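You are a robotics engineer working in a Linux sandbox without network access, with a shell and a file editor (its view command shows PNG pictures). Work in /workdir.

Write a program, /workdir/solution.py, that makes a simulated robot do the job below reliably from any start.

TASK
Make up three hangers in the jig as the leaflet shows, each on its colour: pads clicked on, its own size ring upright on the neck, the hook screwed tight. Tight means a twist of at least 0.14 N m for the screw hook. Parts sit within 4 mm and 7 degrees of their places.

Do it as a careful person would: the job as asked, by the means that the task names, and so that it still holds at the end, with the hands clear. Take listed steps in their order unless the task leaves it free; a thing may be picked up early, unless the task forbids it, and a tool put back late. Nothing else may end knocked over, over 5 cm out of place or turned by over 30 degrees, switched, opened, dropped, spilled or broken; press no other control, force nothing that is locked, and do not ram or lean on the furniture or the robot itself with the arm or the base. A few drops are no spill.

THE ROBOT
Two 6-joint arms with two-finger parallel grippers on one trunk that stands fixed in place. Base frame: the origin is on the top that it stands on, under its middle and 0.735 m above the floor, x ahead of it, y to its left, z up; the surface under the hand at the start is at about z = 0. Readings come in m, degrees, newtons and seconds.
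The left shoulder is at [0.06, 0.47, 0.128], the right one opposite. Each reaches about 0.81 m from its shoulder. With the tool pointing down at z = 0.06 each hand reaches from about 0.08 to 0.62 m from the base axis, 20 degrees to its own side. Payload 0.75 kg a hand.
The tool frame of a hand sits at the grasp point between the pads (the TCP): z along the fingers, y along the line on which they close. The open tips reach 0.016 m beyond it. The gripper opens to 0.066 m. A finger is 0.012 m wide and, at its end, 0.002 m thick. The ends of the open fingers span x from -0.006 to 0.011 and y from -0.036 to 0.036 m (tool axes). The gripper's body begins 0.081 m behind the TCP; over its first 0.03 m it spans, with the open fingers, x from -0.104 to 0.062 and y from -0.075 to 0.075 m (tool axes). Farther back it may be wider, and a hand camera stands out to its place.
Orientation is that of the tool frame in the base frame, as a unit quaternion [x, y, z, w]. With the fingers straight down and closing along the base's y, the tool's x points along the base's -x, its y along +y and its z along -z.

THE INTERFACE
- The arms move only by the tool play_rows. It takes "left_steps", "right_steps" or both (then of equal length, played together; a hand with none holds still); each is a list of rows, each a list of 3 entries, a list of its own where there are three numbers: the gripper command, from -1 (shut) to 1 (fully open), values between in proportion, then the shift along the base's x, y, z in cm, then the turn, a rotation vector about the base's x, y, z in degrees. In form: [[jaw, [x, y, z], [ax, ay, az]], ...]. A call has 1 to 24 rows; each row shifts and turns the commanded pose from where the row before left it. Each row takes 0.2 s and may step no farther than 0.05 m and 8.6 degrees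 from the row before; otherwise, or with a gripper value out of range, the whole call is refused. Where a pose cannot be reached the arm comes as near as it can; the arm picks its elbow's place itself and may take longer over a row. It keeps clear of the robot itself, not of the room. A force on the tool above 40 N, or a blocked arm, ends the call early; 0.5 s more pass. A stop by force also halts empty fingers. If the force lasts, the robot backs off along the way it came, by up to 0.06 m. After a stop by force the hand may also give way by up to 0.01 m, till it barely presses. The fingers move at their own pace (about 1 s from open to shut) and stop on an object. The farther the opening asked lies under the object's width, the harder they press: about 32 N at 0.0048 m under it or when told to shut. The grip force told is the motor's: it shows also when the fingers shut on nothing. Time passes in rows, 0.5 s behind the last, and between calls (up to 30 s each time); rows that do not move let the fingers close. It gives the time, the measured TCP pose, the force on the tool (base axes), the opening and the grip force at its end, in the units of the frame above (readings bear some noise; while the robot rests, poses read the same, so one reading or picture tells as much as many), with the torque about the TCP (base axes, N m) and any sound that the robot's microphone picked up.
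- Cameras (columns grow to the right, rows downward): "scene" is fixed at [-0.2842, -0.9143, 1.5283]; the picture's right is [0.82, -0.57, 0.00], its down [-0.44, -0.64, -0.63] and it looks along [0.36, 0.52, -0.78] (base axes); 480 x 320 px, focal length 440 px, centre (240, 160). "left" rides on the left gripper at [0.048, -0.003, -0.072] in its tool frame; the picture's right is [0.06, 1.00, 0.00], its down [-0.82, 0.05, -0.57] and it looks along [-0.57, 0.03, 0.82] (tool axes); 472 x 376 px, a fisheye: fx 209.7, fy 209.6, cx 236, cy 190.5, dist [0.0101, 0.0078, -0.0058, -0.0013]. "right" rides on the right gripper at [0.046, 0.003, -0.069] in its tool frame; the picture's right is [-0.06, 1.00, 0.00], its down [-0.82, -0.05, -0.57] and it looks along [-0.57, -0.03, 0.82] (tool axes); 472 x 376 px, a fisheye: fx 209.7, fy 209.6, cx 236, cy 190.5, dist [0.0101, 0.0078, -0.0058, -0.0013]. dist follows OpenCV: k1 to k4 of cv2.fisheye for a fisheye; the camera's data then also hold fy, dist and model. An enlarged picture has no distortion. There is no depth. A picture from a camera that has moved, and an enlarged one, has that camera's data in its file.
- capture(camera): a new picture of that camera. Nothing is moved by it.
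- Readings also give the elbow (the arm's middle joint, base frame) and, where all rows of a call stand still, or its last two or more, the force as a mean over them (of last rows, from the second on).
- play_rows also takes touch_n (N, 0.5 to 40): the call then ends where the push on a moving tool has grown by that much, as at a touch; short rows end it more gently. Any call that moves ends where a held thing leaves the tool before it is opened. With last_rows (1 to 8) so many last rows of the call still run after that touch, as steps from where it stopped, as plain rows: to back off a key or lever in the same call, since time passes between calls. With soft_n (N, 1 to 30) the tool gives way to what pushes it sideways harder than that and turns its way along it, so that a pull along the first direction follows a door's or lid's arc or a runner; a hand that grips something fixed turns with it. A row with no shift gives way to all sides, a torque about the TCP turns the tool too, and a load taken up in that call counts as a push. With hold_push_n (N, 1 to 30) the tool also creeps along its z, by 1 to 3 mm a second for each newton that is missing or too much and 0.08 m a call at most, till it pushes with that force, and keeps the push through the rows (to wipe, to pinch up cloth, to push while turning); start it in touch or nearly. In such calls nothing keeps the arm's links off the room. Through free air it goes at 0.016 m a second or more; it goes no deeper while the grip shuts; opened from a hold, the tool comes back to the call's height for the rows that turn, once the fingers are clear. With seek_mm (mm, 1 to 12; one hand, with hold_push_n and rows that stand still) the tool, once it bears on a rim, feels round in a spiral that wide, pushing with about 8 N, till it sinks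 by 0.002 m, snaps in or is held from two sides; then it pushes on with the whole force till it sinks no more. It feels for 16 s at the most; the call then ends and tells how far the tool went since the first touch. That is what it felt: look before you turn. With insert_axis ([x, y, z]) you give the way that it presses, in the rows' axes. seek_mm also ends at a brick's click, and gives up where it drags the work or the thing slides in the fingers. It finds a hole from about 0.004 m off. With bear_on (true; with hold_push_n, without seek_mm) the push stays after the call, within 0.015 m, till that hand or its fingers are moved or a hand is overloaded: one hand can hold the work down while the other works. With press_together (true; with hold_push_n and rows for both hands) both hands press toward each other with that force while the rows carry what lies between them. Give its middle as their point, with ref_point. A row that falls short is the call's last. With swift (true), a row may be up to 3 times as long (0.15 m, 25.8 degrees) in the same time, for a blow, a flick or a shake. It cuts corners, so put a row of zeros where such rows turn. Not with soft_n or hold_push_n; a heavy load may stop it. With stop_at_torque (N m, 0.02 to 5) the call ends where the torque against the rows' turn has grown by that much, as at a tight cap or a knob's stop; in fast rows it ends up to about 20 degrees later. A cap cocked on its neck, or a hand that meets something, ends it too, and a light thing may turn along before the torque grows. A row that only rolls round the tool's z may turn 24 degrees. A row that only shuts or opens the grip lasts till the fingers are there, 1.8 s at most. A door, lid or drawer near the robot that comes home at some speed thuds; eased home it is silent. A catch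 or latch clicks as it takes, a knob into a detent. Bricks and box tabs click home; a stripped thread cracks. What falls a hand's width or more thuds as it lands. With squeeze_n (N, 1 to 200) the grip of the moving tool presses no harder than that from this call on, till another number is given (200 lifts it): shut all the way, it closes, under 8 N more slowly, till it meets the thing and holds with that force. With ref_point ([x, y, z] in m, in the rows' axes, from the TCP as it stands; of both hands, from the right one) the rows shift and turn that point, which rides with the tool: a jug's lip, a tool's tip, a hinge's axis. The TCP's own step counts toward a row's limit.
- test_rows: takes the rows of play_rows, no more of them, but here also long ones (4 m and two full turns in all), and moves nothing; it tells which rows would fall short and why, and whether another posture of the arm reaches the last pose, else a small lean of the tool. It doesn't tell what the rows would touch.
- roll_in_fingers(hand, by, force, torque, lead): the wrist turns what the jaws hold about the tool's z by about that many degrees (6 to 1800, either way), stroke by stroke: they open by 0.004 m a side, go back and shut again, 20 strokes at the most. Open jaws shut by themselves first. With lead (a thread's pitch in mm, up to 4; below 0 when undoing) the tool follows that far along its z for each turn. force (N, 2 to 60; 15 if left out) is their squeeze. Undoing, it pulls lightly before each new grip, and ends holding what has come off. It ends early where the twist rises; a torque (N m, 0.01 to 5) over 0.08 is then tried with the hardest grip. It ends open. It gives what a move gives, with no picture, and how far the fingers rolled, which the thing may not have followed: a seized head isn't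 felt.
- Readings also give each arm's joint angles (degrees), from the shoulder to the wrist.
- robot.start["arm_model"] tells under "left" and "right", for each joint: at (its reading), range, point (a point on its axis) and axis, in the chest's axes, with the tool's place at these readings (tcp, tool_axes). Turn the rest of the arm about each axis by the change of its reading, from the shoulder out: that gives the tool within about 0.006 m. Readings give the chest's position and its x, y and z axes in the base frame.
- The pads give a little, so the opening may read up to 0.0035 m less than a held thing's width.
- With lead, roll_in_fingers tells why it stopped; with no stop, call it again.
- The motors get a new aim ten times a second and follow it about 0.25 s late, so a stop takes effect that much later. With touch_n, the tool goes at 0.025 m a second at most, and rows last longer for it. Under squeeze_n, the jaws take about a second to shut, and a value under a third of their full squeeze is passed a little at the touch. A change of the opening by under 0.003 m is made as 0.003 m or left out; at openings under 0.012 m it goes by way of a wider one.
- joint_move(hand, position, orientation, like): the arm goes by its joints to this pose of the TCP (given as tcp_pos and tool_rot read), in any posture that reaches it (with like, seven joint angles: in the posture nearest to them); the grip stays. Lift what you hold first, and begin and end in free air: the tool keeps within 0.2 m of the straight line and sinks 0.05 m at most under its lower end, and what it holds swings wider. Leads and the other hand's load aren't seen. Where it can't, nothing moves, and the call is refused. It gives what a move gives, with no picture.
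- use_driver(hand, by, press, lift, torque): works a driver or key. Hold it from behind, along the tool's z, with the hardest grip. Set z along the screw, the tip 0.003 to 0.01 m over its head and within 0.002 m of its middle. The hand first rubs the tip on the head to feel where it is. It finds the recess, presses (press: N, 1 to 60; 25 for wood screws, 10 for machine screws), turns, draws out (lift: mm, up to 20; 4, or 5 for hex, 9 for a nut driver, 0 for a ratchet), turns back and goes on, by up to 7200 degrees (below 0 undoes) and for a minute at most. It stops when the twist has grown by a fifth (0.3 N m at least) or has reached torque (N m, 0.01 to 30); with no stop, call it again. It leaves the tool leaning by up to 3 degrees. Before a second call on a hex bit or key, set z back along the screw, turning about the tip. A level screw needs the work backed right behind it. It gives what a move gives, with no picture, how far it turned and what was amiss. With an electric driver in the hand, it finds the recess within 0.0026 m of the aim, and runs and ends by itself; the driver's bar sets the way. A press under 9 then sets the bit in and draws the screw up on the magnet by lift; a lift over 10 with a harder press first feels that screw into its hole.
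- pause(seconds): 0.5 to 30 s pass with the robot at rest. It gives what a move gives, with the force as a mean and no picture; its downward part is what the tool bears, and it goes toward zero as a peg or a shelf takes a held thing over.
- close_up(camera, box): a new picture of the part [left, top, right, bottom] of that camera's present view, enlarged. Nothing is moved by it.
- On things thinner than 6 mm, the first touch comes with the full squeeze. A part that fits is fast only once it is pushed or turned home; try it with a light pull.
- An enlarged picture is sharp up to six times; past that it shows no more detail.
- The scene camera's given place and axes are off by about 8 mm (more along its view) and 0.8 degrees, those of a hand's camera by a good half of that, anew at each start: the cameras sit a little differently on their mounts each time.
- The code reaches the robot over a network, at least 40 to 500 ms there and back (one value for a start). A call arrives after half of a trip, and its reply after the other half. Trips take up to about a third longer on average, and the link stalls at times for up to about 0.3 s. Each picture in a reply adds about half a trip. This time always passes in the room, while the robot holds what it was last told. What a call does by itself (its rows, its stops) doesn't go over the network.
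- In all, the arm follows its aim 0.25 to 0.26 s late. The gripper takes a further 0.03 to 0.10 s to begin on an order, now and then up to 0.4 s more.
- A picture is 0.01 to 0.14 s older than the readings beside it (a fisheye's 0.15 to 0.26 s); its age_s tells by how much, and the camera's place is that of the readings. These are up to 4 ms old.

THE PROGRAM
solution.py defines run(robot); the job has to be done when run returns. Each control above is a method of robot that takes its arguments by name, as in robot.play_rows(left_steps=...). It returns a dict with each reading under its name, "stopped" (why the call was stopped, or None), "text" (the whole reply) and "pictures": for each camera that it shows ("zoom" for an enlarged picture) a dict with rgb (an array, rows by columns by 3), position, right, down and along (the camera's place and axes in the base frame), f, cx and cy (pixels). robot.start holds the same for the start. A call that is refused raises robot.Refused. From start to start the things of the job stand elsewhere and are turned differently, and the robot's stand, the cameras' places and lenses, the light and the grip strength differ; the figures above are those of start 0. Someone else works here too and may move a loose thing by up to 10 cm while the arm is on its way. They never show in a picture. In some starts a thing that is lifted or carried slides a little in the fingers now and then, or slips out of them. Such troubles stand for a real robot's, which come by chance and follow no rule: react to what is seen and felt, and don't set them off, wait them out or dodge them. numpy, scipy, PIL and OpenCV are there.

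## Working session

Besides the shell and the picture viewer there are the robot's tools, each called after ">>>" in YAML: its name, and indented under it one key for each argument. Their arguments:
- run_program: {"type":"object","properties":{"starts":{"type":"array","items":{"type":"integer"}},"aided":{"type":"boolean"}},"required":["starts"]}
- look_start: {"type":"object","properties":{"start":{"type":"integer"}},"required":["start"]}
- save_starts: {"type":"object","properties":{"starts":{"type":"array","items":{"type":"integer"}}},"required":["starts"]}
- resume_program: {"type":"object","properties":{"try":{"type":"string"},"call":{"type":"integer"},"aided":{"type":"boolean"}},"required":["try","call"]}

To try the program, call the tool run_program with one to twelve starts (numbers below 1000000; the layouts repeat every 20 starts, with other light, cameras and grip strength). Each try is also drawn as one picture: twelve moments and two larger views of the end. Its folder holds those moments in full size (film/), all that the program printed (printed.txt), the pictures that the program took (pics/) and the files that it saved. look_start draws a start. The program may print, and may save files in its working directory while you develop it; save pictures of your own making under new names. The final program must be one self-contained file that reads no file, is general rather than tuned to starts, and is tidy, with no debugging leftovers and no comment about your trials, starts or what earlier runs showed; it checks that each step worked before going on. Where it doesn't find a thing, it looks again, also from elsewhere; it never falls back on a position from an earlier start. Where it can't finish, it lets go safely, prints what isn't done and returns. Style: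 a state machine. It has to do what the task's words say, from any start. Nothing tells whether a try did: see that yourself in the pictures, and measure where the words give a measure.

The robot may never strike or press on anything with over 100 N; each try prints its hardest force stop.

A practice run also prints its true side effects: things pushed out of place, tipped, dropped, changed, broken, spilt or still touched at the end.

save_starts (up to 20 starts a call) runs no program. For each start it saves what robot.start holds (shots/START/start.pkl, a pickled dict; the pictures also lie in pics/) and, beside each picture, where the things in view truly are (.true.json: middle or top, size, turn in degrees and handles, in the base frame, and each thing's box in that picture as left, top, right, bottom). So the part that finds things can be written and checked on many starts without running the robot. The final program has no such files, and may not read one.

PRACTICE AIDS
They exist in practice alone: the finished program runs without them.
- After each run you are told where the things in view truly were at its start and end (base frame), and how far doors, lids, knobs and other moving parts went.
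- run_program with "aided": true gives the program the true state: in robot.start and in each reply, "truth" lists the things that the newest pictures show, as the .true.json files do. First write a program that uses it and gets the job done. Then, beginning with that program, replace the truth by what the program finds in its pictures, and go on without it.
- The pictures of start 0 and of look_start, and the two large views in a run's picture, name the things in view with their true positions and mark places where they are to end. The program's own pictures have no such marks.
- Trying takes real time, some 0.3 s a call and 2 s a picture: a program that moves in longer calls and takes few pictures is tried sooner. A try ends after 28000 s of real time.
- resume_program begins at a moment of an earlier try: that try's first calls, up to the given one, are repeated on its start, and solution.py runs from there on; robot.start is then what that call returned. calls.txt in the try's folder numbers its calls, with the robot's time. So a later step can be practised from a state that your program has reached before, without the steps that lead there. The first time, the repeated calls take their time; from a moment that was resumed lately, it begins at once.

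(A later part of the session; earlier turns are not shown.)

```bash
cd /workdir; cat src/f_arm.py src/e_kinematics.py
```

```text
from e_kinematics import *  # DEV


# ---------------------------------------------------------------------------------------------
# One arm: moving, gripping and looking
# ---------------------------------------------------------------------------------------------

WIDE = 0.066
JOINT = np.eye(6)


def sag(joints):
    """By how many degrees the joints would hang under their aims if they had no friction."""
    return np.array([0, 2.35 * norm(links(joints)[1][:2]), 0.45, 0, 0.1, 0])


def stiction(joints):
    """How many degrees an aim has to lead before its joint follows."""
    return np.array([0.08, 1.65 * norm(links(joints)[1][:2]), 0.42, 0.12, 0.25, 0.18])


class Trouble(Exception):
    """A step did not go as planned."""


class Link:
    """Passes calls on to the robot, and keeps its newest readings and what it has heard."""

    def __init__(self, robot):
        self.robot = robot
        self.readings = robot.start
        self.sounds = []

    def call(self, control, **arguments):
        try:
            reply = getattr(self.robot, control)(**arguments)
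        except self.robot.Refused as refusal:
            raise Trouble(f"{control} was refused: {refusal}") from None
        if "time" in reply:
            self.readings = reply
            self.sounds += [line for line in reply["text"].splitlines() if line.startswith("heard")]
        return reply

    def heard(self, sound):
        return any(sound in line for line in self.sounds)


class Arm:
    def __init__(self, link, side):
        self.link, self.side = link, side
        self.signs = np.array([-1, 1, 1, -1, 1, -1]) if side == "left" else np.ones(6)
        self.kinematics = Kinematics(pose(SHOULDERS[side]))
        self.lens = View(link.readings["pictures"][side])
        self.mount = inv(self.read_pose()) @ self.lens.frame
        self.aim = self.neutral
        self.aim_known = False
        self.opening = WIDE
        self.view = None

    def reading(self, name):
        return self.link.readings[f"{self.side}_{name}"]

    def read_pose(self):
        return pose(self.reading("tcp_pos"), Rotation.from_quat(self.reading("tool_rot")).as_matrix())

    @property
    def joints(self):
        """The joint readings, made finer by the reading of the tool's pose."""
        joints = np.delete(self.reading("joint angles"), 2) * self.signs
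        tool = links(joints)[2]
        weights = np.array([1e4] * 3 + [1e3] * 3)
        slopes = 100 * differences(tool, links(joints + np.eye(6) / 100)[2]) * weights
        miss = differences(tool, pose(-SHOULDERS[self.side]) @ self.read_pose()) * weights
        return joints + np.linalg.solve(slopes @ slopes.T + np.eye(6) * 1100, slopes @ miss)

    @property
    def neutral(self):
        """The aim under which no joint tends to move."""
        joints = self.joints
        return joints - sag(joints)

    @property
    def tool(self):
        return self.kinematics.tool(self.joints)

    @property
    def width(self):
        return self.reading("grip_width")

    # Moving

    def anchor(self):
        """In free air, gives the robot its aim outright, since stops and pushes shift the aim."""
        if not self.aim_known:
            self.aim = self.neutral
            told = links(self.aim)[2]
            self.link.call("joint_move", hand=self.side, position=(told[:3, 3] + SHOULDERS[self.side]).tolist(),
                           orientation=Rotation.from_matrix(told[:3, :3]).as_quat().tolist(),
                           like=np.insert(self.aim * self.signs, 2, 0).tolist())
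            self.aim_known = True

    def play(self, aims, **options):
        """Plays one row for each aim. Tells whether they all ran."""
        jaw = float(np.clip(2 * self.opening / WIDE - 1, -1, 1))
        for first in range(0, len(aims), 24):
            batch = np.array([self.aim, *aims[first:first + 24]])
            told = links(batch)[2]
            rows = [[jaw, (100 * (b - a)[:3, 3]).tolist(), turn_of(b[:3, :3] @ a[:3, :3].T).tolist()]
                    for a, b in zip(told, told[1:])]
            reply = self.link.call("play_rows", **{f"{self.side}_steps": rows}, **options)
            self.aim = batch[-1]
            cut_short = bool(reply["stopped"]) or "out of reach" in reply["text"]
            if cut_short:
                self.aim = self.neutral
            if cut_short or "hold_push_n" in options or "soft_n" in options:
                self.aim_known = False
            if cut_short:
                return False
        return True

    def aims_along(self, path, stride):
        """Aims that draw the joints along a path in spite of their sag and friction."""
        aims, before = [], self.joints
        pull = (self.aim - self.neutral) / stiction(before)
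        for joints in path:
            change = joints - before
            pull = pull + (np.sign(change) - pull) * np.clip((np.abs(change) - 0.02) / 0.08, 0, 1)
            last, before = (aims or [self.aim])[-1], joints
            for count in itertools.count(1):
                steps = np.linspace(last, joints - sag(joints) + pull * stiction(joints), count + 1)
                told = links(steps)[2]
                moves = differences(told[:-1], told[1:])
                if (np.linalg.norm(moves[:, :3], axis=1).max() < stride
                        and np.linalg.norm(moves[:, 3:], axis=1).max() < math.radians(8.3)):
                    break
            aims += list(steps[1:])
        return aims

    def follow(self, path, stride=0.04, rest=1, **options):
        """Moves through joint angles. Tells whether it ran to the end."""
        aims = self.aims_along(path, stride)
        return self.play(aims + aims[-1:] * rest, **options)

    def line(self, start, goal, step=0.012):
        distance, degrees = gap(start, goal)
        count = max(1, math.ceil(distance / step), math.ceil(degrees / 6))
        return self.kinematics.joints(np.array([blend(start, goal, k / count) for k in range(1, count + 1)]))

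    def slide(self, goal, step=0.012, **options):
        """Moves the tool along a straight line. Tells whether it ran to the end."""
        path = self.line(self.tool, goal, step)
        if leeway(path).min() < min(-4, leeway(self.joints) - 1):
            raise Trouble("the way is out of reach")
        return self.follow(path, **options)

    def shift(self, way, **options):
        """Moves the aim by a vector of the world, leaving the joints to trail as they do."""
        told = links(self.aim)[2]
        way = self.kinematics.shoulder[:3, :3].T @ way
        count = math.ceil(norm(way) / (4 * MM))
        return self.play([solve(pose(way * k / count) @ told) for k in range(1, count + 1)], **options)

    def clear(self, room, joints, opening, margin, under=None, load=None):
        """Which postures are in range and keep the arm, the hand and its load off things."""
        elbow, wrist, _ = links(joints + np.degrees(self.kinematics.values[6:12]))
        tools = self.kinematics.tool(joints)
        crook = hinge(2, joints[..., 0]) @ hinge(1, joints[..., 1]) @ (UPPER_ARM * Z)
        limb = np.stack([crook] + [elbow + share * (wrist - elbow) for share in (0, 0.4, 0.6, 0.8, 1)], -2)
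        limb = np.concatenate([put(self.kinematics.shoulder, limb),
                               (tools[..., :3, 3] - 0.16 * tools[..., :3, 2])[..., None, :]], -2)
        clear = (limb[..., 2] - room.level(limb, 0.04)).min(-1) > 0.04
        clear &= room.admits(tools, opening, margin, under)
        return clear if load is None else clear & (room.headroom(tools, load, margin) > margin)

    def route(self, room, start, goal, load=None):
        """A clear path between two postures, by way of raised ones where need be."""
        opening = max(self.opening, self.width)
        for margin in (0.035, 0.02, 0.008, 0.003):
            for up, down in ((0, 0), (5, 5), (12, 0), (0, 12), (12, 12), (22, 10), (10, 22), (22, 22), (38, 38)):
                corners = [start, start - np.eye(6)[1] * up, goal - np.eye(6)[1] * down, goal]
                path = np.vstack([np.linspace(a, b, 2 + int(np.abs(b - a).max() / 1.5))
                                  for a, b in zip(corners, corners[1:])])
                spots = self.kinematics.tool(path)[:, :3, 3]
                way = np.minimum(np.linalg.norm(spots - spots[0], axis=1), np.linalg.norm(spots - spots[-1], axis=1))
                way += np.minimum(np.abs(path - start).max(1), np.abs(path - goal).max(1)) * MM
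                if (self.clear(room, path[way > 0.008], opening, 0.003, load=load).all()
                        and self.clear(room, path[way > 2.5 * margin], opening, margin, load=load).all()):
                    return [b for a, b in zip(corners, corners[1:]) if np.any(a != b)] or [goal]
        return None

    def travel(self, room, goal, load=None):
        self.anchor()
        path = self.route(room, self.joints, goal, load)
        if path is None:
            raise Trouble("there is no clear way")
        if not self.follow(path, rest=2):
            raise Trouble("the arm was stopped on its way")

    def grip(self, opening, **options):
        self.opening = opening
        self.play([self.aim] * 2, **options)
        return self.width

    def pinch(self):
        """Shuts the fingers on a thing, and keeps them centred at full squeeze."""
        self.grip(max(self.grip(0) - 5.2 * MM, 0))

    def twist(self, degrees, torque):
        """Rolls the tool clockwise by up to so many degrees. Tells whether it met that torque."""
        def bearing():
            return -np.dot(self.reading("wrist_torque"), self.read_pose()[:3, 2])

        end, slowly = self.joints[5] + degrees, False
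        for _ in range(40):
            left = (JOINT_HIGH[5] + 4 if slowly else end) - self.joints[5]
            if left < 4 or bearing() >= torque:
                break
            if slowly:
                self.play([self.aim + JOINT[5] * 4])
            else:
                rolls = np.linspace(0, left, math.ceil(left / 20) + 1)[1:, None]
                self.play(list(self.aim + JOINT[5] * rolls), stop_at_torque=0.15)
                slowly = "torque" in (self.link.readings["stopped"] or "")
        met = bearing() >= torque
        if slowly:
            self.play([self.aim - JOINT[5] * 6])
        return met

    def withdraw(self, room):
        """Draws the hand back and up, if it is among things."""
        if not self.clear(room, self.joints, max(self.opening, self.width), 0.02):
            self.follow(self.line(self.tool, pose(Z * 0.02) @ self.tool @ pose(-Z * 0.02)))
        self.aim_known = False

    # Looking

    def look(self, points=None, least=60):
        """A picture, enlarged round the points if there are any."""
        if points is None:
            picture = self.link.call("capture", camera=self.side)["pictures"][self.side]
        else:
            lens = self.lens
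            lens.frame = self.tool @ self.mount
            pixels = lens.pixels(points)
            half = min(max(np.ptp(pixels, axis=0).max() / 2 + 8, least / 2), 140)
            middle = np.clip((pixels.min(0) + pixels.max(0)) / 2, half, [lens.width - half, lens.height - half])
            box = [int(value) for value in (*(middle - half), *(middle + half))]
            picture = self.link.call("close_up", camera=self.side, box=box)["pictures"]["zoom"]
        view = View(picture)
        view.joints = self.joints
        view.fingers = fingers_at(self.width)
        self.pose_view(view)
        self.view = view if points is None else self.view
        return view

    def viewpoint(self, room, spot, distance, slant=0, side=None):
        """The cost and the posture of a clear view of a spot, at a slant from above and from that side."""
        ways = np.array([(tilt, yaw, roll) for tilt in range(max(slant - 24, 0), slant + 25, 12)
                         for yaw in range(0, 360, 30 if tilt else 360) for roll in range(0, 360, 20)])
        cameras = np.tile(pose(spot), (len(ways), 1, 1))
        cameras[:, :3, :3] = hinge(2, ways[:, 1]) @ hinge(1, ways[:, 0]) @ hinge(2, ways[:, 2]) @ DOWNWARD
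        joints = self.kinematics.joints(cameras @ pose(-Z * distance) @ spin(X * -22) @ inv(self.mount))
        costs = np.abs(ways[:, 0] - slant) / 10 + np.abs(joints - self.joints).max(1) / 150
        costs += 3 / (1 + leeway(joints).clip(0) / 2) + (0 if side is None else np.abs(wrap(ways[:, 1] - side)) / 30)
        costs[(leeway(joints) < 2) | ~self.clear(room, joints, WIDE, 0.02)] = np.inf
        return costs.min(), joints[np.argmin(costs)]

    def pose_view(self, view):
        """Sets a view where the newest knowledge of the arm has it."""
        view.tool = self.kinematics.tool(view.joints)
        view.frame = view.tool @ self.mount
        view.screens = [(shape, inv(self.mount) @ place, 1.5 * MM) for shape, place in view.fingers]

    def find_mount(self):
        """Fits the fingers in the hand's own pictures, which tells how the camera sits on the hand."""
        views = []
        for opening in (0.02, 0.043, WIDE):
            self.grip(opening)
            whole = self.link.call("capture", camera=self.side)["pictures"][self.side]
            middle = self.link.call("close_up", camera=self.side, box=[126, 100, 346, 320])["pictures"]["zoom"]
            for picture in (whole, middle):
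                views.append(View(picture))
                views[-1].frame, views[-1].fingers = self.mount, fingers_at(self.width)
        pivot = pose(self.mount[:3, 3])
        options = dict(parts=lambda view: [(shape, inv(pivot) @ place) for shape, place in view.fingers],
                       spread=np.array([0.004] * 3 + [0.4] * 3), only=lambda points: points[:, 2] > -0.0285, pitch=4)
        rough = Fit(views[::2], pivot=pivot, reaches=(28, 16, 8, 4), **options)
        fit = Fit(views, pivot=rough.pivot, reaches=(6, 4, 3), **options)
        if fit.share > 0.6:
            self.mount = pivot @ inv(fit.pivot) @ self.mount
        return fit.share > 0.6

    def take_bearings(self, view, others=(), guesses=(np.eye(4),), least=0.6):
        """Fits the bench in a view, and learns from that where the tool is."""
        spread = np.minimum(self.kinematics.spread(view.joints), [0.008] * 3 + [3] * 3)
        blur = 3 * (spread[:3].max() / 0.25 + math.radians(spread[3:].max())) * view.focal[0]
        reaches = [reach for reach in (25, 12) if reach < 2 * blur] + [5, 3]
        best = None
        for guess in guesses:
            tool = view.tool @ guess
            view.frame = tool @ self.mount
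            fit = Fit([view], [(BENCH, inv(tool))], tool, 3 * spread, reaches, others)
            if best is None or fit.share > best[0].share:
                best = fit, tidy(inv(fit.motion) @ tool)
            if fit.share > 0.75:
                break
        fit, tool = best
        found = fit.share > least and fit.count > 60 and gap(tool, view.tool)[0] < 4.5 * norm(spread[:3])
        if found:
            self.kinematics.learn(view.joints, tool, fit.doubt)
        self.pose_view(view)
        return found

    def overview(self, others):
        """A whole picture, set right by the bench in it even if the bench has shifted."""
        view, known = self.look(), self.kinematics
        if not self.take_bearings(view, others):
            self.kinematics = known.loosened()
            if not self.take_bearings(view, others, least=0.72):
                self.kinematics = known
                self.pose_view(view)
        return view
from d_parts import *  # DEV


# ---------------------------------------------------------------------------------------------
# Kinematics. The world frame is the jig's: its origin lies on the table under the jig's middle.
# ---------------------------------------------------------------------------------------------

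SHOULDERS = {"left": np.array([0.06, 0.47, 0.128]), "right": np.array([0.06, -0.47, 0.128])}
UPPER_ARM, FOREARM, WRIST = np.array([0.05955, 0, 0.3]), 0.3, 0.1997
JOINT_LOW = np.array([-120, -70, 27, -140, 12, -169])
JOINT_HIGH = np.array([120, 66, 150, 140, 121, 169])
DOWNWARD = np.diag([-1.0, 1.0, -1.0])


def hinge(axis, degrees):
    """Rotation matrices about the y (1) or z (2) axis."""
    radians = np.radians(degrees)
    a, b = (axis + 1) % 3, (axis + 2) % 3
    result = np.zeros(np.shape(radians) + (3, 3))
    result[..., axis, axis] = 1
    result[..., a, a] = result[..., b, b] = np.cos(radians)
    result[..., b, a] = np.sin(radians)
    result[..., a, b] = -np.sin(radians)
    return result


def links(joints):
    """The elbow, the wrist and the tool's pose, from the shoulder."""
    q = np.moveaxis(joints, -1, 0)
    waist = hinge(2, q[0])
    forearm = waist @ hinge(1, q[1] + q[2])
    elbow = waist @ hinge(1, q[1]) @ UPPER_ARM
    wrist = elbow + FOREARM * forearm[..., 2]
    tool = np.zeros(q.shape[1:] + (4, 4))
    tool[..., :3, :3] = forearm @ hinge(2, q[3]) @ hinge(1, q[4]) @ hinge(2, q[5])
    tool[..., :3, 3] = wrist + WRIST * tool[..., :3, 2]
    tool[..., 3, 3] = 1
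    return elbow, wrist, tool


def solve(tool):
    """Joint angles for tool poses that are given from the shoulder; out of reach the elbow is straight."""
    wrist = tool[..., :3, 3] - WRIST * tool[..., :3, 2]
    upper, crook = norm(UPPER_ARM), math.atan2(UPPER_ARM[0], UPPER_ARM[2])
    bend = np.arccos(np.clip(((wrist ** 2).sum(-1) - upper ** 2 - FOREARM ** 2) / (2 * upper * FOREARM), -1, 1))
    waist = np.degrees(np.arctan2(wrist[..., 1], wrist[..., 0]))
    lift = np.degrees(np.arctan2(np.hypot(wrist[..., 0], wrist[..., 1]), wrist[..., 2]) - crook
                      - np.arctan2(FOREARM * np.sin(bend), upper + FOREARM * np.cos(bend)))
    elbow = np.degrees(bend + crook)
    rest = np.swapaxes(hinge(2, waist) @ hinge(1, lift + elbow), -1, -2) @ tool[..., :3, :3]
    return np.stack([waist, lift, elbow, np.degrees(np.arctan2(rest[..., 1, 2], rest[..., 0, 2])),
                     np.degrees(np.arccos(np.clip(rest[..., 2, 2], -1, 1))),
                     np.degrees(np.arctan2(rest[..., 2, 1], -rest[..., 2, 0]))], -1)


def leeway(joints):
    """How many degrees the joints keep from the ends of their working range."""
    return np.minimum(joints - JOINT_LOW, JOINT_HIGH - joints).min(-1)


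def pointing(yaw=0.0, lean=0.0):
    """The tool pointing down, then leant towards where its camera looks, which is along yaw."""
    return turn(Z * yaw) @ turn(Y * -lean) @ DOWNWARD


def differences(a, b):
    """Poses b as small shifts and turns (radians) in the axes of poses a."""
    back = np.swapaxes(a[..., :3, :3], -1, -2)
    shift = (back @ (b[..., :3, 3] - a[..., :3, 3])[..., None])[..., 0]
    return np.concatenate([shift, Rotation.from_matrix(back @ b[..., :3, :3]).as_rotvec()], -1)


class Kinematics:
    """Where the tool truly is at given joint readings, as learnt from pictures of the bench.

    The unknowns are the shoulder's pose, the zero of each joint and a small offset of the tool.
    """

    PRIOR = np.concatenate([[0.04, 0.04, 0.005], np.radians([0.6, 0.6, 5, 0.8, 0.8, 0.8, 3.5, 1.5, 4]),
                            [0.0015] * 3, np.radians([0.4] * 3)])
    SCATTER = np.concatenate([[0.4 * MM] * 3, np.radians([0.1] * 3)])

    def __init__(self, shoulder, values=np.zeros(18), doubt=np.diag(PRIOR ** 2)):
        self.origin, self.values, self.doubt = shoulder, values, doubt
        self.first_values, self.first_weight = values, np.linalg.inv(doubt)
        self.sightings = []

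    def loosened(self):
        """The same knowledge of the arm, for a bench that may have been pushed aside."""
        slip = np.concatenate([[0.01, 0.01, 0, 0, 0, math.radians(1)], np.zeros(12)])
        return Kinematics(self.origin, self.values, self.doubt + np.diag(slip ** 2))

    @property
    def shoulder(self):
        return self.origin @ nudge(self.values[:6])

    def tool(self, joints, values=None):
        values = self.values if values is None else values
        return self.origin @ nudge(values[:6]) @ links(joints + np.degrees(values[6:12]))[2] @ nudge(values[12:])

    def joints(self, tools):
        return solve(inv(self.shoulder) @ tools @ inv(nudge(self.values[12:]))) - np.degrees(self.values[6:12])

    def slopes(self, joints):
        now = self.tool(joints)
        return np.stack([differences(now, self.tool(joints, self.values + step))
                         for step in np.eye(18) * 1e-6], -1) * 1e6

    def spread(self, joints):
        """The doubt of the tool's pose, along (m) and about (degrees) its own axes."""
        slopes = self.slopes(joints)
        sigma = np.sqrt(np.diag(slopes @ self.doubt @ slopes.T) + self.SCATTER ** 2)
        return np.concatenate([sigma[:3], np.degrees(sigma[3:])])

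    def learn(self, joints, tool, doubt):
        self.sightings.append((joints, tool, np.linalg.inv(doubt + np.diag(self.SCATTER ** 2))))
        joints, tools, weights = map(np.array, zip(*self.sightings))
        for attempt in range(4 if len(joints) < 12 else 2):
            misses, slopes = differences(self.tool(joints), tools), self.slopes(joints)
            surprise = np.einsum("ni,nij,nj->n", misses, weights, misses)
            trust = 1 / (1 + surprise / 20) if attempt or len(joints) >= 12 else np.ones(len(joints))
            weighted = np.swapaxes(slopes, 1, 2) @ (weights * trust[:, None, None])
            self.doubt = np.linalg.inv((weighted @ slopes).sum(0) + self.first_weight)
            self.values = self.values + self.doubt @ (
                (weighted @ misses[..., None]).sum(0)[:, 0] - self.first_weight @ (self.values - self.first_values))


# ---------------------------------------------------------------------------------------------
# Keeping clear of things
# ---------------------------------------------------------------------------------------------

def crate(low, high, spacing):
    """Points all over a box, in m, from sizes in mm."""
    axes = [np.linspace(a, b, math.ceil((b - a) / spacing) + 1) for a, b in zip(low, high)]
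    points = np.stack(np.meshgrid(*axes), -1).reshape(-1, 3)
    return points[(np.isclose(points, low) | np.isclose(points, high)).any(1)] * MM


def finger_points():
    """Points on the finger that lies towards +y, from its inner face at the tip."""
    sections = np.array([(16, -1.5, 8.5, 0, 1.6), (-30, -18, 17.5, 4.6, 22), (-55, -29, 34, 6, 30),
                         (-81, -24, 22, 6, 30)])
    rows = []
    for z in (16, 12, 8, 3, -2, -8, -14, -21, -29, -37, -46, -55, -66):
        low, high, inner, outer = (np.interp(-z, -sections[:, 0], sections[:, n]) for n in range(1, 5))
        rows += [(x, y, z) for x in np.linspace(low, high, math.ceil((high - low) / 9) + 1)
                 for y in np.linspace(inner, outer, math.ceil((outer - inner) / 9) + 1)]
    return np.array(rows) * MM


FINGER_POINTS = finger_points()
BODY_POINTS = np.vstack([crate((-23, -75, -108), (23, 75, -81), 16), crate((-34, -30, -135), (34, 30, -85), 20),
                         crate((-104, -23, -135), (-50, 23, -84), 18), crate((42, -10, -88), (62, 10, -66), 22)])


class Room:
    """The height of everything that stands on the table."""

    CELL = 2 * MM
    CORNER = np.array([-0.5, -0.76])
    SIZE = (500, 760)

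    def __init__(self, items, ground=None):
        self.heights = np.zeros(self.SIZE, np.float32) if ground is None else ground.heights.copy()
        self.widened = {}
        for shape, place in items:
            for lump in shape.lumps:
                self.stamp(lump, place)

    def cells(self, points):
        cells = np.rint((points[..., :2] - self.CORNER) / self.CELL).astype(int)
        return cells[..., 0].clip(0, self.SIZE[0] - 1), cells[..., 1].clip(0, self.SIZE[1] - 1)

    def stamp(self, lump, place):
        window = tuple(slice(max(c.min() - 1, 0), c.max() + 2) for c in self.cells(put(place, lump.points)))
        x, y = (self.CORNER[n] + np.arange(self.SIZE[n])[window[n]] * self.CELL for n in (0, 1))
        normals = lump.planes[:, :3] @ place[:3, :3].T
        room = normals @ place[:3, 3] - lump.planes[:, 3] + np.hypot(normals[:, 0], normals[:, 1]) * self.CELL / 2
        rise = np.where(np.abs(normals[:, 2]) < 1e-6, 1e-6, normals[:, 2])
        levels = (room - x[:, None, None] * normals[:, 0] - y[:, None] * normals[:, 1]) / rise
        top = np.minimum(levels[..., rise > 0].min(-1), put(place, lump.points)[:, 2].max())
        solid = top >= levels[..., rise < 0].max(-1)
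        self.heights[window] = np.maximum(self.heights[window], np.where(solid, top, 0))

    def level(self, points, radius=0.0):
        """The greatest height within a radius of each point."""
        cells = round(radius / self.CELL)
        if cells not in self.widened:
            form = cv2.MORPH_ELLIPSE if 1 < cells < 8 else cv2.MORPH_RECT
            self.widened[cells] = cv2.dilate(self.heights, cv2.getStructuringElement(form, (2 * cells + 1,) * 2))
        return self.widened[cells][self.cells(points)]

    def headroom(self, tools, points, radius):
        """How far points that ride on each pose stay above things."""
        spots = points @ np.swapaxes(tools[..., :3, :3], -1, -2) + tools[..., None, :3, 3]
        return (spots[..., 2] - self.level(spots, radius)).min(-1)

    def admits(self, tools, opening, margin, under=None):
        """Whether the hand is clear at each pose: by margin to the sides, by under below the fingers."""
        finger = FINGER_POINTS + Y * opening / 2
        under = margin if under is None else under
        return ((self.headroom(tools, np.vstack([finger, finger * [1, -1, 1]]), margin) > under)
                & (self.headroom(tools, BODY_POINTS, margin + 7 * MM) > margin + 2 * MM))
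```

```bash
cd /workdir; cat src/h_kinds.py src/j_plan.py src/d_parts.py; cat dev/harness.py
```

```text
from g_setup import *  # DEV


# ---------------------------------------------------------------------------------------------
# Kinds of parts: how they can lie, and how they can be held
# ---------------------------------------------------------------------------------------------

TIP = np.array([3.5, 0, 16]) * MM
TIPPINGS = [np.array([turn((a * step, b * step, 0)) for a in range(-2, 3) for b in range(-2, 3)])
            for step in (3, 3, 3, 3, 3, 3, 1, 0.5)]


def pinches(point, closing, leans, width, cost=0.0, depth=0.0, along=-Z):
    """Grips that close along a line through a point, the fingers leaning about that line.

    The fingertips go past the point by depth. Each grip is (tool pose, width, cost).
    """
    grips = []
    for side, lean in itertools.product((1, -1), leans):
        fingers = turn(closing * lean) @ along
        rotation = np.column_stack([np.cross(side * closing, fingers), side * closing, fingers])
        grips.append((pose(np.multiply(point, MM) - rotation @ (TIP - Z * depth * MM), rotation), width * MM, cost))
    return grips


class Kind:
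    """What parts of one sort have in common.

    rests lists how such a part can lie on a level top, as rotation vectors; the commonest come first.
    twins are the turns about its own z that leave it as good as it was; alike tells what they make of each grip.
    least_share is how much of its outline a picture has to show where it is thought to be.
    """

    def __init__(self, name, shapes, count, least_share, weight_at, rests, twins, grips):
        self.name, self.shapes, self.count, self.least_share = name, shapes, count, least_share
        self.middle = Z * weight_at * MM
        self.twins = np.array([spin(Z * yaw) for yaw in twins])
        self.grips, self.widths, self.costs = map(np.array, zip(*grips))
        flat = self.grips.reshape(-1, 16)
        self.alike = np.array([cKDTree(flat).query((twin @ self.grips).reshape(-1, 16))[1] for twin in self.twins])
        shape = next(iter(shapes.values()))
        self.hull = Lump(np.vstack([lump.points for lump in shape.lumps])).points
        points = np.vstack([self.hull, shape.samples[:, :3]])
        self.points = points[np.unique(np.floor(points / (3 * MM)), axis=0, return_index=True)[1]]
        self.rests = [self.laid(turn(vector), np.zeros(3)) for vector in rests]

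    def laid(self, rotation, spot):
        """The pose, so turned, that has its middle over a spot and its lowest point at that height."""
        return pose(spot - rotation @ self.middle * (X + Y) - Z * (self.hull @ rotation[2]).min(), rotation)

    def settled(self, place, room):
        """The pose into which the part tips from this one, on what stands below."""
        centre, rotation = put(place, self.middle), place[:3, :3]
        for tilts in TIPPINGS:
            spokes = (self.points - self.middle) @ np.swapaxes(tilts @ rotation, 1, 2)
            heights = (room.level(spokes + centre) - spokes[..., 2]).max(1)
            best = np.argmin(heights - 10 * MM * tilts[:, 2, 2])
            rotation = tilts[best] @ rotation
        return pose((*centre[:2], heights[best]), rotation) @ pose(-self.middle)


HANGER_KIND = Kind(
    "hanger", HANGERS, 3, 0.55, 33, [(0, 0, 0), (84, 0, 0)], (0, 180),
    [*pinches((27, 0, 51), Y, range(-20, 41, 10), 11.7), *pinches((-27, 0, 51), Y, range(-40, 21, 10), 11.7),
     *pinches((0, 0, 81), X, (*range(-75, -29, 15), *range(30, 76, 15)), 14.9, 4, depth=3)])
PAD_KIND = Kind(
    "pad", {ANY: PAD}, 6, 0.56, 10, [(0, 0, 0), (90, 0, 0), (180, 0, 0), (0, 90, 0)], (0, 180),
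    [*pinches((0, 0, 4.5), Y, range(-50, 51, 10), 33.6), *pinches((0, 0, 8), Y, range(-50, 51, 10), 33.6, 1),
     *pinches((0, 0, 7), Y, (*range(-180, -59, 15), *range(60, 180, 15)), 33.6, 2, depth=2),
     *pinches((0, 0, 10), X, range(-180, 180, 15), 45, 3, depth=3)])
RING_KIND = Kind(
    "ring", RINGS, 3, 0.55, RING_TOP / 2, [(0, 0, 0), (90, 0, 0)], range(0, 360, 15),
    [grip for yaw in range(0, 180, 15) for grip in
     pinches((0, 0, RING_TOP / 2), turn(Z * yaw) @ Y, range(-180, 180, 15), 27, depth=2.5)])
HOOK_KIND = Kind(
    "hook", {ANY: HOOK}, 3, 0.39, 24, [(99, 0, 0), (-99, 0, 0)], (0, 180),
    [*(grip for yaw in range(-30, 31, 10) for grip in pinches(
        (0, 0, 1.5), turn(Z * yaw) @ X, (*range(-135, -44, 10), *range(45, 136, 10)), 20, abs(yaw) / 20, depth=3)),
     *pinches((0, 0, 15), X, (*range(-115, -44, 10), *range(45, 116, 10)), 2 * WIRE, 4, depth=3),
     *(grip for radial in hinge(1, -np.arange(-10, 191, 20)) @ X for grip in pinches(
         LOOP_RADIUS * radial + LOOP_AT * Z, radial, (*range(-130, -49, 10), *range(50, 131, 10)), 2 * WIRE, 5,
         depth=1.2, along=-np.cross(radial, Y)))])
KINDS = (HANGER_KIND, PAD_KIND, RING_KIND, HOOK_KIND)


class Part:
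    def __init__(self, kind, colour, place):
        self.kind, self.colour, self.place = kind, colour, place
        self.shape = kind.shapes[colour]
        self.top_known = kind is not RING_KIND

    @property
    def centre(self):
        return put(self.place, self.kind.middle)


def lifted(poses, height):
    return pose(Z * height) @ poses


def backed(tools, distance):
    return tools @ pose(-Z * distance)
from i_find import *  # DEV


# ---------------------------------------------------------------------------------------------
# Choosing an arm and a grip, and a place to set a part down where one grip will not do
# ---------------------------------------------------------------------------------------------

APPROACH = 0.035
REGRIP = 4.0
REST_SPOTS = np.array([(-222, 0), (-222, -90), (-222, 90), (-60, -230), (40, -250), (-90, -330), (0, 240), (10, -350),
                       (-222, -200), (0, 330), (-225, 200), (-235, -300)]) * MM


def strain(arm, room, tools, width):
    """How ill each tool pose suits the arm for taking or leaving a thing that wide; inf where it cannot."""
    flat = tools.reshape(-1, 4, 4)
    costs = np.full(len(flat), np.inf)
    chosen = np.flatnonzero(flat[:, 2, 2] < -0.1)
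    ways = np.stack([flat[chosen], backed(flat[chosen], APPROACH), lifted(flat[chosen], APPROACH)])
    joints = arm.kinematics.joints(ways)
    slack = leeway(joints).min(0)
    for first in range(0, len(chosen), 2000):
        batch = first + np.flatnonzero(slack[first:first + 2000] > 1)
        for way, margin, under in ((0, 1 * MM, 0), (1, 3 * MM, 2 * MM), (2, 3 * MM, 2 * MM)):
            batch = batch[arm.clear(room, joints[way, batch], width + 7 * MM, margin, under)]
        roomy = arm.clear(room, joints[0, batch], width + 14 * MM, 4 * MM, 0)
        lean = np.degrees(np.arccos(-flat[chosen[batch], 2, 2].clip(-1, 1)))
        stretch = (62 - joints[:, batch, 2].min(0)).clip(0)
        costs[chosen[batch]] = (lean / 35) ** 2 + 2 * ~roomy + 4 / (1 + slack[batch] / 2) + (stretch / 8) ** 2
    return costs.reshape(tools.shape[:-2])


def grip_costs(arms, room, kind, places):
    """The strain for each place of a part, each arm and each grip."""
    costs = np.empty((len(places), len(arms), len(kind.grips)))
    for (n, arm), width in itertools.product(enumerate(arms), np.unique(kind.widths)):
        chosen = kind.widths == width
        costs[:, n, chosen] = strain(arm, room, places[:, None] @ kind.grips[chosen], width)
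    return costs


def rest_places(room, ground, kind, spots=5):
    """Poses in which a part can be left on free and level spots."""
    places = []
    for spot in REST_SPOTS:
        level = float(ground.level(spot))
        free = []
        for rest in kind.rests[:2]:
            span = 360 // len(kind.twins) if rest[2, 2] > 0.99 else 360
            for yaw in range(0, span, 30):
                place = kind.laid(turn(Z * yaw) @ rest[:3, :3], np.append(spot, level))
                points = put(place, kind.points)
                if room.level(points, 0.02).max() < level + MM and ground.level(points).min() > level - MM:
                    free.append(place)
        places += [free] * bool(free)
    return np.reshape(sum(places[:spots], []), (-1, 4, 4))


def ease(arms, room, part):
    """The least strain with which a part can be taken."""
    return (grip_costs(arms, room, part.kind, part.place[None]) + part.kind.costs).min()


class Move:
    """One part taken with one grip, to be left at a goal: its seat if final, else a place to rest."""

    def __init__(self, cost, part, arm, grip, goal, final):
        self.cost, self.part, self.arm, self.goal, self.final = cost, part, arm, goal, final
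        self.grip, self.width = part.kind.grips[grip], part.kind.widths[grip]
        self.unloadings = 0


def plan_move(arms, scene, parts, goals=np.zeros((0, 4, 4))):
    """The best next move to bring one of the parts to one of the goals.

    Without goals, the part is only to be got out of the way. None if there is no move.
    """
    kind, room = parts[0].kind, scene.room(*parts)
    takes = np.array([grip_costs(arms, scene.room(part), kind, part.place[None])[0] for part in parts]) + kind.costs

    def with_twins(costs):
        return np.min([costs[..., alike] for alike in kind.alike], 0)

    def best(places, leaves, final):
        if not len(places):
            return Move(np.inf, parts[0], None, 0, None, final)
        totals = takes[:, None] + leaves
        part, place, arm, grip = np.unravel_index(np.argmin(totals), totals.shape)
        return Move(totals.min(), parts[part], arms[arm], grip, places[place], final)

    leaves = with_twins(grip_costs(arms, room, kind, goals))
    move = best(goals, leaves, True)
    if move.cost > takes.min() + REGRIP + 2 + leaves.min(initial=np.inf) or not np.isfinite(move.cost):
        rests = rest_places(scene.room(), scene.ground, kind)
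        retakes = grip_costs(arms, room, kind, rests)
        stops = values = with_twins(retakes)
        onward = leaves.min(0, initial=np.inf)
        for _ in range(3 * bool(len(goals))):
            values = stops + (retakes + kind.costs + onward).min((1, 2), keepdims=True) + REGRIP
            onward = np.minimum(onward, values.min(0, initial=np.inf))
        move = min(move, best(rests, values, False), key=lambda option: option.cost)
    return move if np.isfinite(move.cost) else None


def crown(arm, room, hook):
    """The cost and the tool pose for turning a hook: the slot between the fingers over the top of its loop."""
    top = put(hook.place, Z * (LOOP_AT + LOOP_RADIUS) * MM)
    outward = unit((top - arm.kinematics.shoulder[:3, 3]) * (X + Y))
    for lean in range(0, 41, 2):
        along = turn(np.cross(outward, Z) * lean) @ -Z
        closing = unit(np.cross(along, hook.place[:3, 0]))
        tools = np.array([pose(top - along * 6 * MM, np.column_stack([np.cross(y, along), y, along]))
                          for y in (closing, -closing)])
        joints = arm.kinematics.joints(tools)
        first = np.argmin(np.where(joints[:, 5] < JOINT_LOW[5], np.inf, joints[:, 5]))
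        stroke = np.linspace(joints[first], joints[first] * (1 - JOINT[5]) + JOINT[5] * JOINT_HIGH[5], 12)
        raised = arm.kinematics.joints(lifted(tools[first], APPROACH))
        if joints[first, 2] > 62 and leeway(raised) > -1 and arm.clear(room, stroke, 0.025, 2 * MM).all():
            return lean, tools[first]
    return np.inf, None
from c_models import *  # DEV


# ---------------------------------------------------------------------------------------------
# The parts. Each has z up as it sits in the finished hanger, and x along the hanger.
# ---------------------------------------------------------------------------------------------

NECK_TOP, COLLAR_TOP, PEG_AT, PEG_TOP, ARM_TOP = 88.2, 72.3, 114.0, 33.0, 26.0
CHANNEL_TOP, PAD_TOP, PAD_END = 9.0, 21.0, 22.76
RING_RADIUS, RING_TOP = 13.5, 14.6
STUB, LOOP_AT, LOOP_RADIUS, WIRE = 12.0, 50.0, 21.0, 2.1


def make_hanger(colour):
    hanger = Shape(1.5)
    sections = [(13, 44.2, 72, 5.87), (22, 42.5, 70.2, 5.87), (31, 38, 65.5, 5.87), (42, 29.8, 57, 5.87),
                (55, 18.2, 44.6, 5.87), (66, 9.1, 35.6, 5.87), (74, 4.3, 30.3, 5.87), (82, 1.4, 27.1, 5.87),
                (90, 0, ARM_TOP, 5.87), (136, 0, ARM_TOP, 5.87), (140, 2.8, 21.7, 4.74)]
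    bevel = 0.84
    half = np.array([[(x, side * y, z) for side in (1, -1) for y, z in (
        (wide - bevel, low), (wide, low + bevel), (wide, high - bevel), (wide - bevel, high))[::side]]
        for x, low, high, wide in sections])
    loops = np.concatenate([half[::-1] * [-1, 1, 1], half])
    hanger.loft(loops, colour, 60, solid=False)
    for pair in zip(loops, loops[1:]):
        hanger.lump(pair)
    hanger.lathe([(11.04, 68.2), (11.04, COLLAR_TOP)], ANY, spacing=0.7)
    hanger.lathe([(7.46, COLLAR_TOP - 1), (7.46, NECK_TOP)], ANY, spacing=0.7)
    hanger.mark(circle(3.38, NECK_TOP, 16), DARK, 0.7)
    for end in (-1, 1):
        hanger.lathe([(3, ARM_TOP - 1), (3, PEG_TOP - 1.5), (2, PEG_TOP)], ANY, (end * PEG_AT, 0, 0), 16, spacing=0.7)
    return hanger


def pad_plan():
    way = circle(1, 0, 40) @ turn(Z * 4.5)
    return way * (np.abs(way) ** 3.5).sum(1, keepdims=True) ** (-1 / 3.5) * (22.9, 17, 0)


def make_pad():
    pad = Shape(2.5)
    plan = pad_plan()
    loops = np.array([plan * scale + Z * z for scale, z in ((0.97, 0), (1, 11.1), (0.8, 17.9), (0.5, 19.9), (0.1, PAD_TOP))])
    pad.loft(loops, PALE, 70, solid=False)
    pad.samples = pad.samples[(np.abs(pad.samples[:, 1]) > 6.7 * MM) | (pad.samples[:, 2] > CHANNEL_TOP * MM)]
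    for side in (-1, 1):
        mouth = np.array([(side * PAD_END, y, z) for y, z in ((-6.5, 0), (-6.5, CHANNEL_TOP), (6.5, CHANNEL_TOP), (6.5, 0))])
        pad.edges(mouth[:-1], mouth[1:], np.tile(side * X, (3, 1)), np.array([Y, -Z, -Y]), PALE, 1, 0.8)
        lip = np.array([(-PAD_END, side * 6.5, 0), (PAD_END, side * 6.5, 0)])
        pad.edges(lip[:1], lip[1:], -Z[None], -side * Y[None], PALE, 1, 1.5)
        foot = np.vstack([plan[side * plan[:, 1] > 6.5], lip])
        pad.lump([foot * 0.97, foot + Z * 11])
    loops[0, :, 2] = CHANNEL_TOP
    pad.lump(loops)
    return pad


def make_ring(colour):
    ring = Shape(1)
    profile = [(8.1, 0), (RING_RADIUS, 0), (RING_RADIUS, RING_TOP), (8.1, RING_TOP)]
    ring.lathe(profile + profile[:1], colour, solid=False)
    ring.samples[np.hypot(*ring.samples[:, :2].T) < 10 * MM, 12] = ANY
    loops = np.array([circle(radius, z, 16) for radius, z in profile])
    for k in range(16):
        ring.lump(loops[:, [k - 1, k]])
    return ring


def wire_path():
    """The middle line of the hook, from the flange to the open end."""
    steps = np.radians(np.linspace(-39, 206, 13))
    loop = LOOP_RADIUS * np.column_stack([np.cos(steps), 0 * steps, np.sin(steps)]) + Z * LOOP_AT
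    return np.vstack([Z * 4, Z * 22, loop])


def make_hook():
    hook = Shape(1.3)
    path = wire_path()
    legs = unit(np.diff(path, axis=0))
    along = unit(np.vstack([legs[:1], legs[1:] + legs[:-1], legs[-1:]]))
    across = np.cross(Y, along) / np.append(1, (along[1:] * legs).sum(1))[:, None]
    rim = circle(WIRE, 0, 12)
    loops = path[:, None] + rim[:, :1] * across[:, None] + rim[:, 1:2] * Y
    hook.loft(loops, METAL, 179, solid=False)
    for pair in zip(loops, loops[1:]):
        hook.lump(pair)
    hook.lathe([(10, 0), (10, 3), (3, 5)], METAL, spacing=0.7)
    hook.lathe([(2, -STUB), (3, 1.5 - STUB), (3, 0.5)], METAL, sides=16, crease=179, spacing=0.7)
    return hook


HANGERS = {colour: make_hanger(colour) for colour in PATCHES}
RINGS = {colour: make_ring(colour) for colour in PATCHES}
PAD, HOOK = make_pad(), make_hook()
"""Runs the job with a trace, overlays and checkpoints."""
import sys,pickle,os,time,functools,copyreg; sys.path[:0]=['/workdir/dev']
import shutil,glob
if os.path.basename(os.getcwd())[:3].isdigit() and not os.path.exists('src'): shutil.copytree('/workdir/src','src',ignore=shutil.ignore_patterns('__pycache__'))
sys.path.insert(0,'/workdir/src')
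import k_job,i_find,f_arm,j_plan,h_kinds
from k_job import *
from lib import Log
from vis import draw
np.set_printoptions(suppress=True,linewidth=200,precision=1)
SHAPES=[BENCH,SURROUNDINGS,STAND,*FINGERS.values(),*HANGERS.values(),*RINGS.values(),PAD,HOOK,*KINDS]
class P(pickle.Pickler):
    def persistent_id(s,o):
        if isinstance(o,(Shape,Kind)):
            for n,x in enumerate(SHAPES):
                if x is o: return n
        if isinstance(o,Log): return -1
class U(pickle.Unpickler):
    def persistent_load(s,n): return SHAPES[n] if n>=0 else None
Room.__getstate__=lambda s:dict(heights=s.heights.astype(np.float32),widened={})
import gzip
def dump(job,name):
    with gzip.open(name,'wb',1) as f: P(f).dump(job)
def undump(name): return U(gzip.open(name)).load()
TR=[None]; JOB=[None]; N=[0]
def tr(*a):
    if TR[0]: print(*a,file=TR[0],flush=True)
def fmt(T): return '%s %s'%(np.round(T[:3,3]*1e3,1),np.round(turn_of(T)).astype(int))
def snap(view,items,name,text):
    N[0]+=1; os.makedirs('v',exist_ok=True)
    cv2.imwrite(f'v/{N[0]:03d}_{name}.jpg',draw(view,items,1,200/np.percentile(view.rgb,98),pitch=7,text=text)); return N[0]
_match=Scene.match
def match(s,view,part,places,*a,**k):
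    if TR[0]: os.makedirs('m',exist_ok=True); dump((view,part,list(places),a,[p for p in s.parts if p is not part],sys._getframe(1).f_code.co_name),f'm/{N[0]+1:03d}.gz')
    f=_match(s,view,part,places,*a,**k)
    n=snap(view,[(part.shape,f.place)],part.kind.name,'%.2f'%f.score)
    d=gap(places[0],f.place)
    tr('    v%d %s %s %.2f/%d at %s tilt %.0f moved %.1f/%.0f'%(n,part.kind.name,'ok' if f.good else 'NO',f.score,f.count,np.round(put(f.place,part.kind.middle)*1e3,1),angle(f.place[:3,2],Z),d[0]*1e3,d[1])); return f
Scene.match=match
_ls=i_find.lettering_sense
def ls(view,ring):
    r=_ls(view,ring); tr('      letters',r); return r
i_find.lettering_sense=ls
_fh=Job.follow_hanger
def fh(s,holder,*views):
    r=_fh(s,holder,*views); n=snap(views[-1],[(holder.part.shape,holder.part.place)],'follow','')
    tr('    v%d follow'%n,r,np.round(holder.part.place[:3,3]*1e3,1),'lean %.1f'%angle(holder.part.place[:3,2],Z)); return r
Job.follow_hanger=fh
_tb=Arm.take_bearings
def tb(s,view,*a,**k):
    before=s.tool; r=_tb(s,view,*a,**k)
    if JOB[0] and JOB[0].scene and (not r or gap(before,s.tool)[0]>.0006): tr('    bearings',r,'%.1f'%(gap(before,s.tool)[0]*1e3))
    return r
Arm.take_bearings=tb
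_call=Link.call
def call(s,control,**kw):
    r=_call(s,control,**kw)
    if 'time' in r:
        ex=[x[:120] for x in r['text'].splitlines() if x.startswith(('heard','stopped')) or 'out of reach' in x]
        if ex: tr('    !',s.robot.n,*ex)
    return r
Link.call=call
_fg=Job.height_over_seat
def fg(s):
    import linecache; fr=sys._getframe(1)
    if 'entered' in linecache.getline(fr.f_code.co_filename,fr.f_lineno):
        tr('    peck',np.round((put(s.arm.tool,s.held[:3,3])-s.seat.place[:3,3])*1e3,1),s.arm.reading('ft_force'),s.arm.width)
    return _fg(s)
Job.height_over_seat=fg
_tw=Arm.twist
def tw(s,*a):
    q=s.joints[5]; r=_tw(s,*a); tr('    twist %.0f>%.0f'%(q,s.joints[5]),r,s.width); return r
Arm.twist=tw
_sh=Arm.shift
def sh(s,*a,**k):
    r=_sh(s,*a,**k); tr('    shift',np.round(put(s.tool,TIP)*1e3,1),s.reading('ft_force')); return r
Arm.shift=sh
STATES='calibrate survey make_room read_ring choose approach grasp carry put_down insert check press screw straighten recover unload inspect finish'.split()
STOP=[lambda job,name:False]
def wrapped(name):
    f=getattr(Job,name)
    @functools.wraps(f)
    def g(s):
        rb=s.link.robot
        if name not in('calibrate','grasp','carry','approach'): dump(s,f'ck/{rb.n:04d}_{name}.gz')
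        if STOP[0](s,name): tr('STOP',rb.n); return None
        tr('%d t%.0f %s'%(rb.n,s.link.readings['time'],name)); t=time.process_time()
        try: r=f(s)
        except Trouble as e: tr('  TROUBLE',e); raise
        if name in('choose','make_room') and r.__name__ in('approach','read_ring'):
            m=s.move; tr('  >',s.seat.name if name=='choose' else 'aside '+m.part.kind.name,m.arm.side,'cost %.1f'%m.cost,'final' if m.final else 'rest %s'%fmt(m.goal),'from',np.round(m.part.centre*1e3),'lean %.0f'%angle((m.part.place@m.grip)[:3,2],-Z),'cpu %.0f'%(time.process_time()-t))
        return r
    setattr(Job,name,g)
for n in STATES: wrapped(n)
def go(robot,ck=None,state=None,stop=None):
    os.makedirs('ck',exist_ok=True); TR[0]=open('trace.txt','w')
    if stop: STOP[0]=stop
    rb=Log(robot)
    if ck:
        run,n=ck; f=sorted(glob.glob(f'/workdir/runs/{run}/ck/{n:04d}_{state or "*"}.gz'),key=os.path.getmtime)[0]
        job=undump(f); job.link.robot=rb; rb.n=n; state=f.split('_',2)[-1][:-3]
    else: job=Job(rb); state='calibrate'
    JOB[0]=job; sys.stdout=TR[0]; job.run(getattr(job,state)); dump(job,'ck/end.gz')
    tr('END t%.0f'%job.link.readings['time'],'calls',rb.n,'cpu %.0f'%time.process_time(),'troubles',job.troubles)
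```

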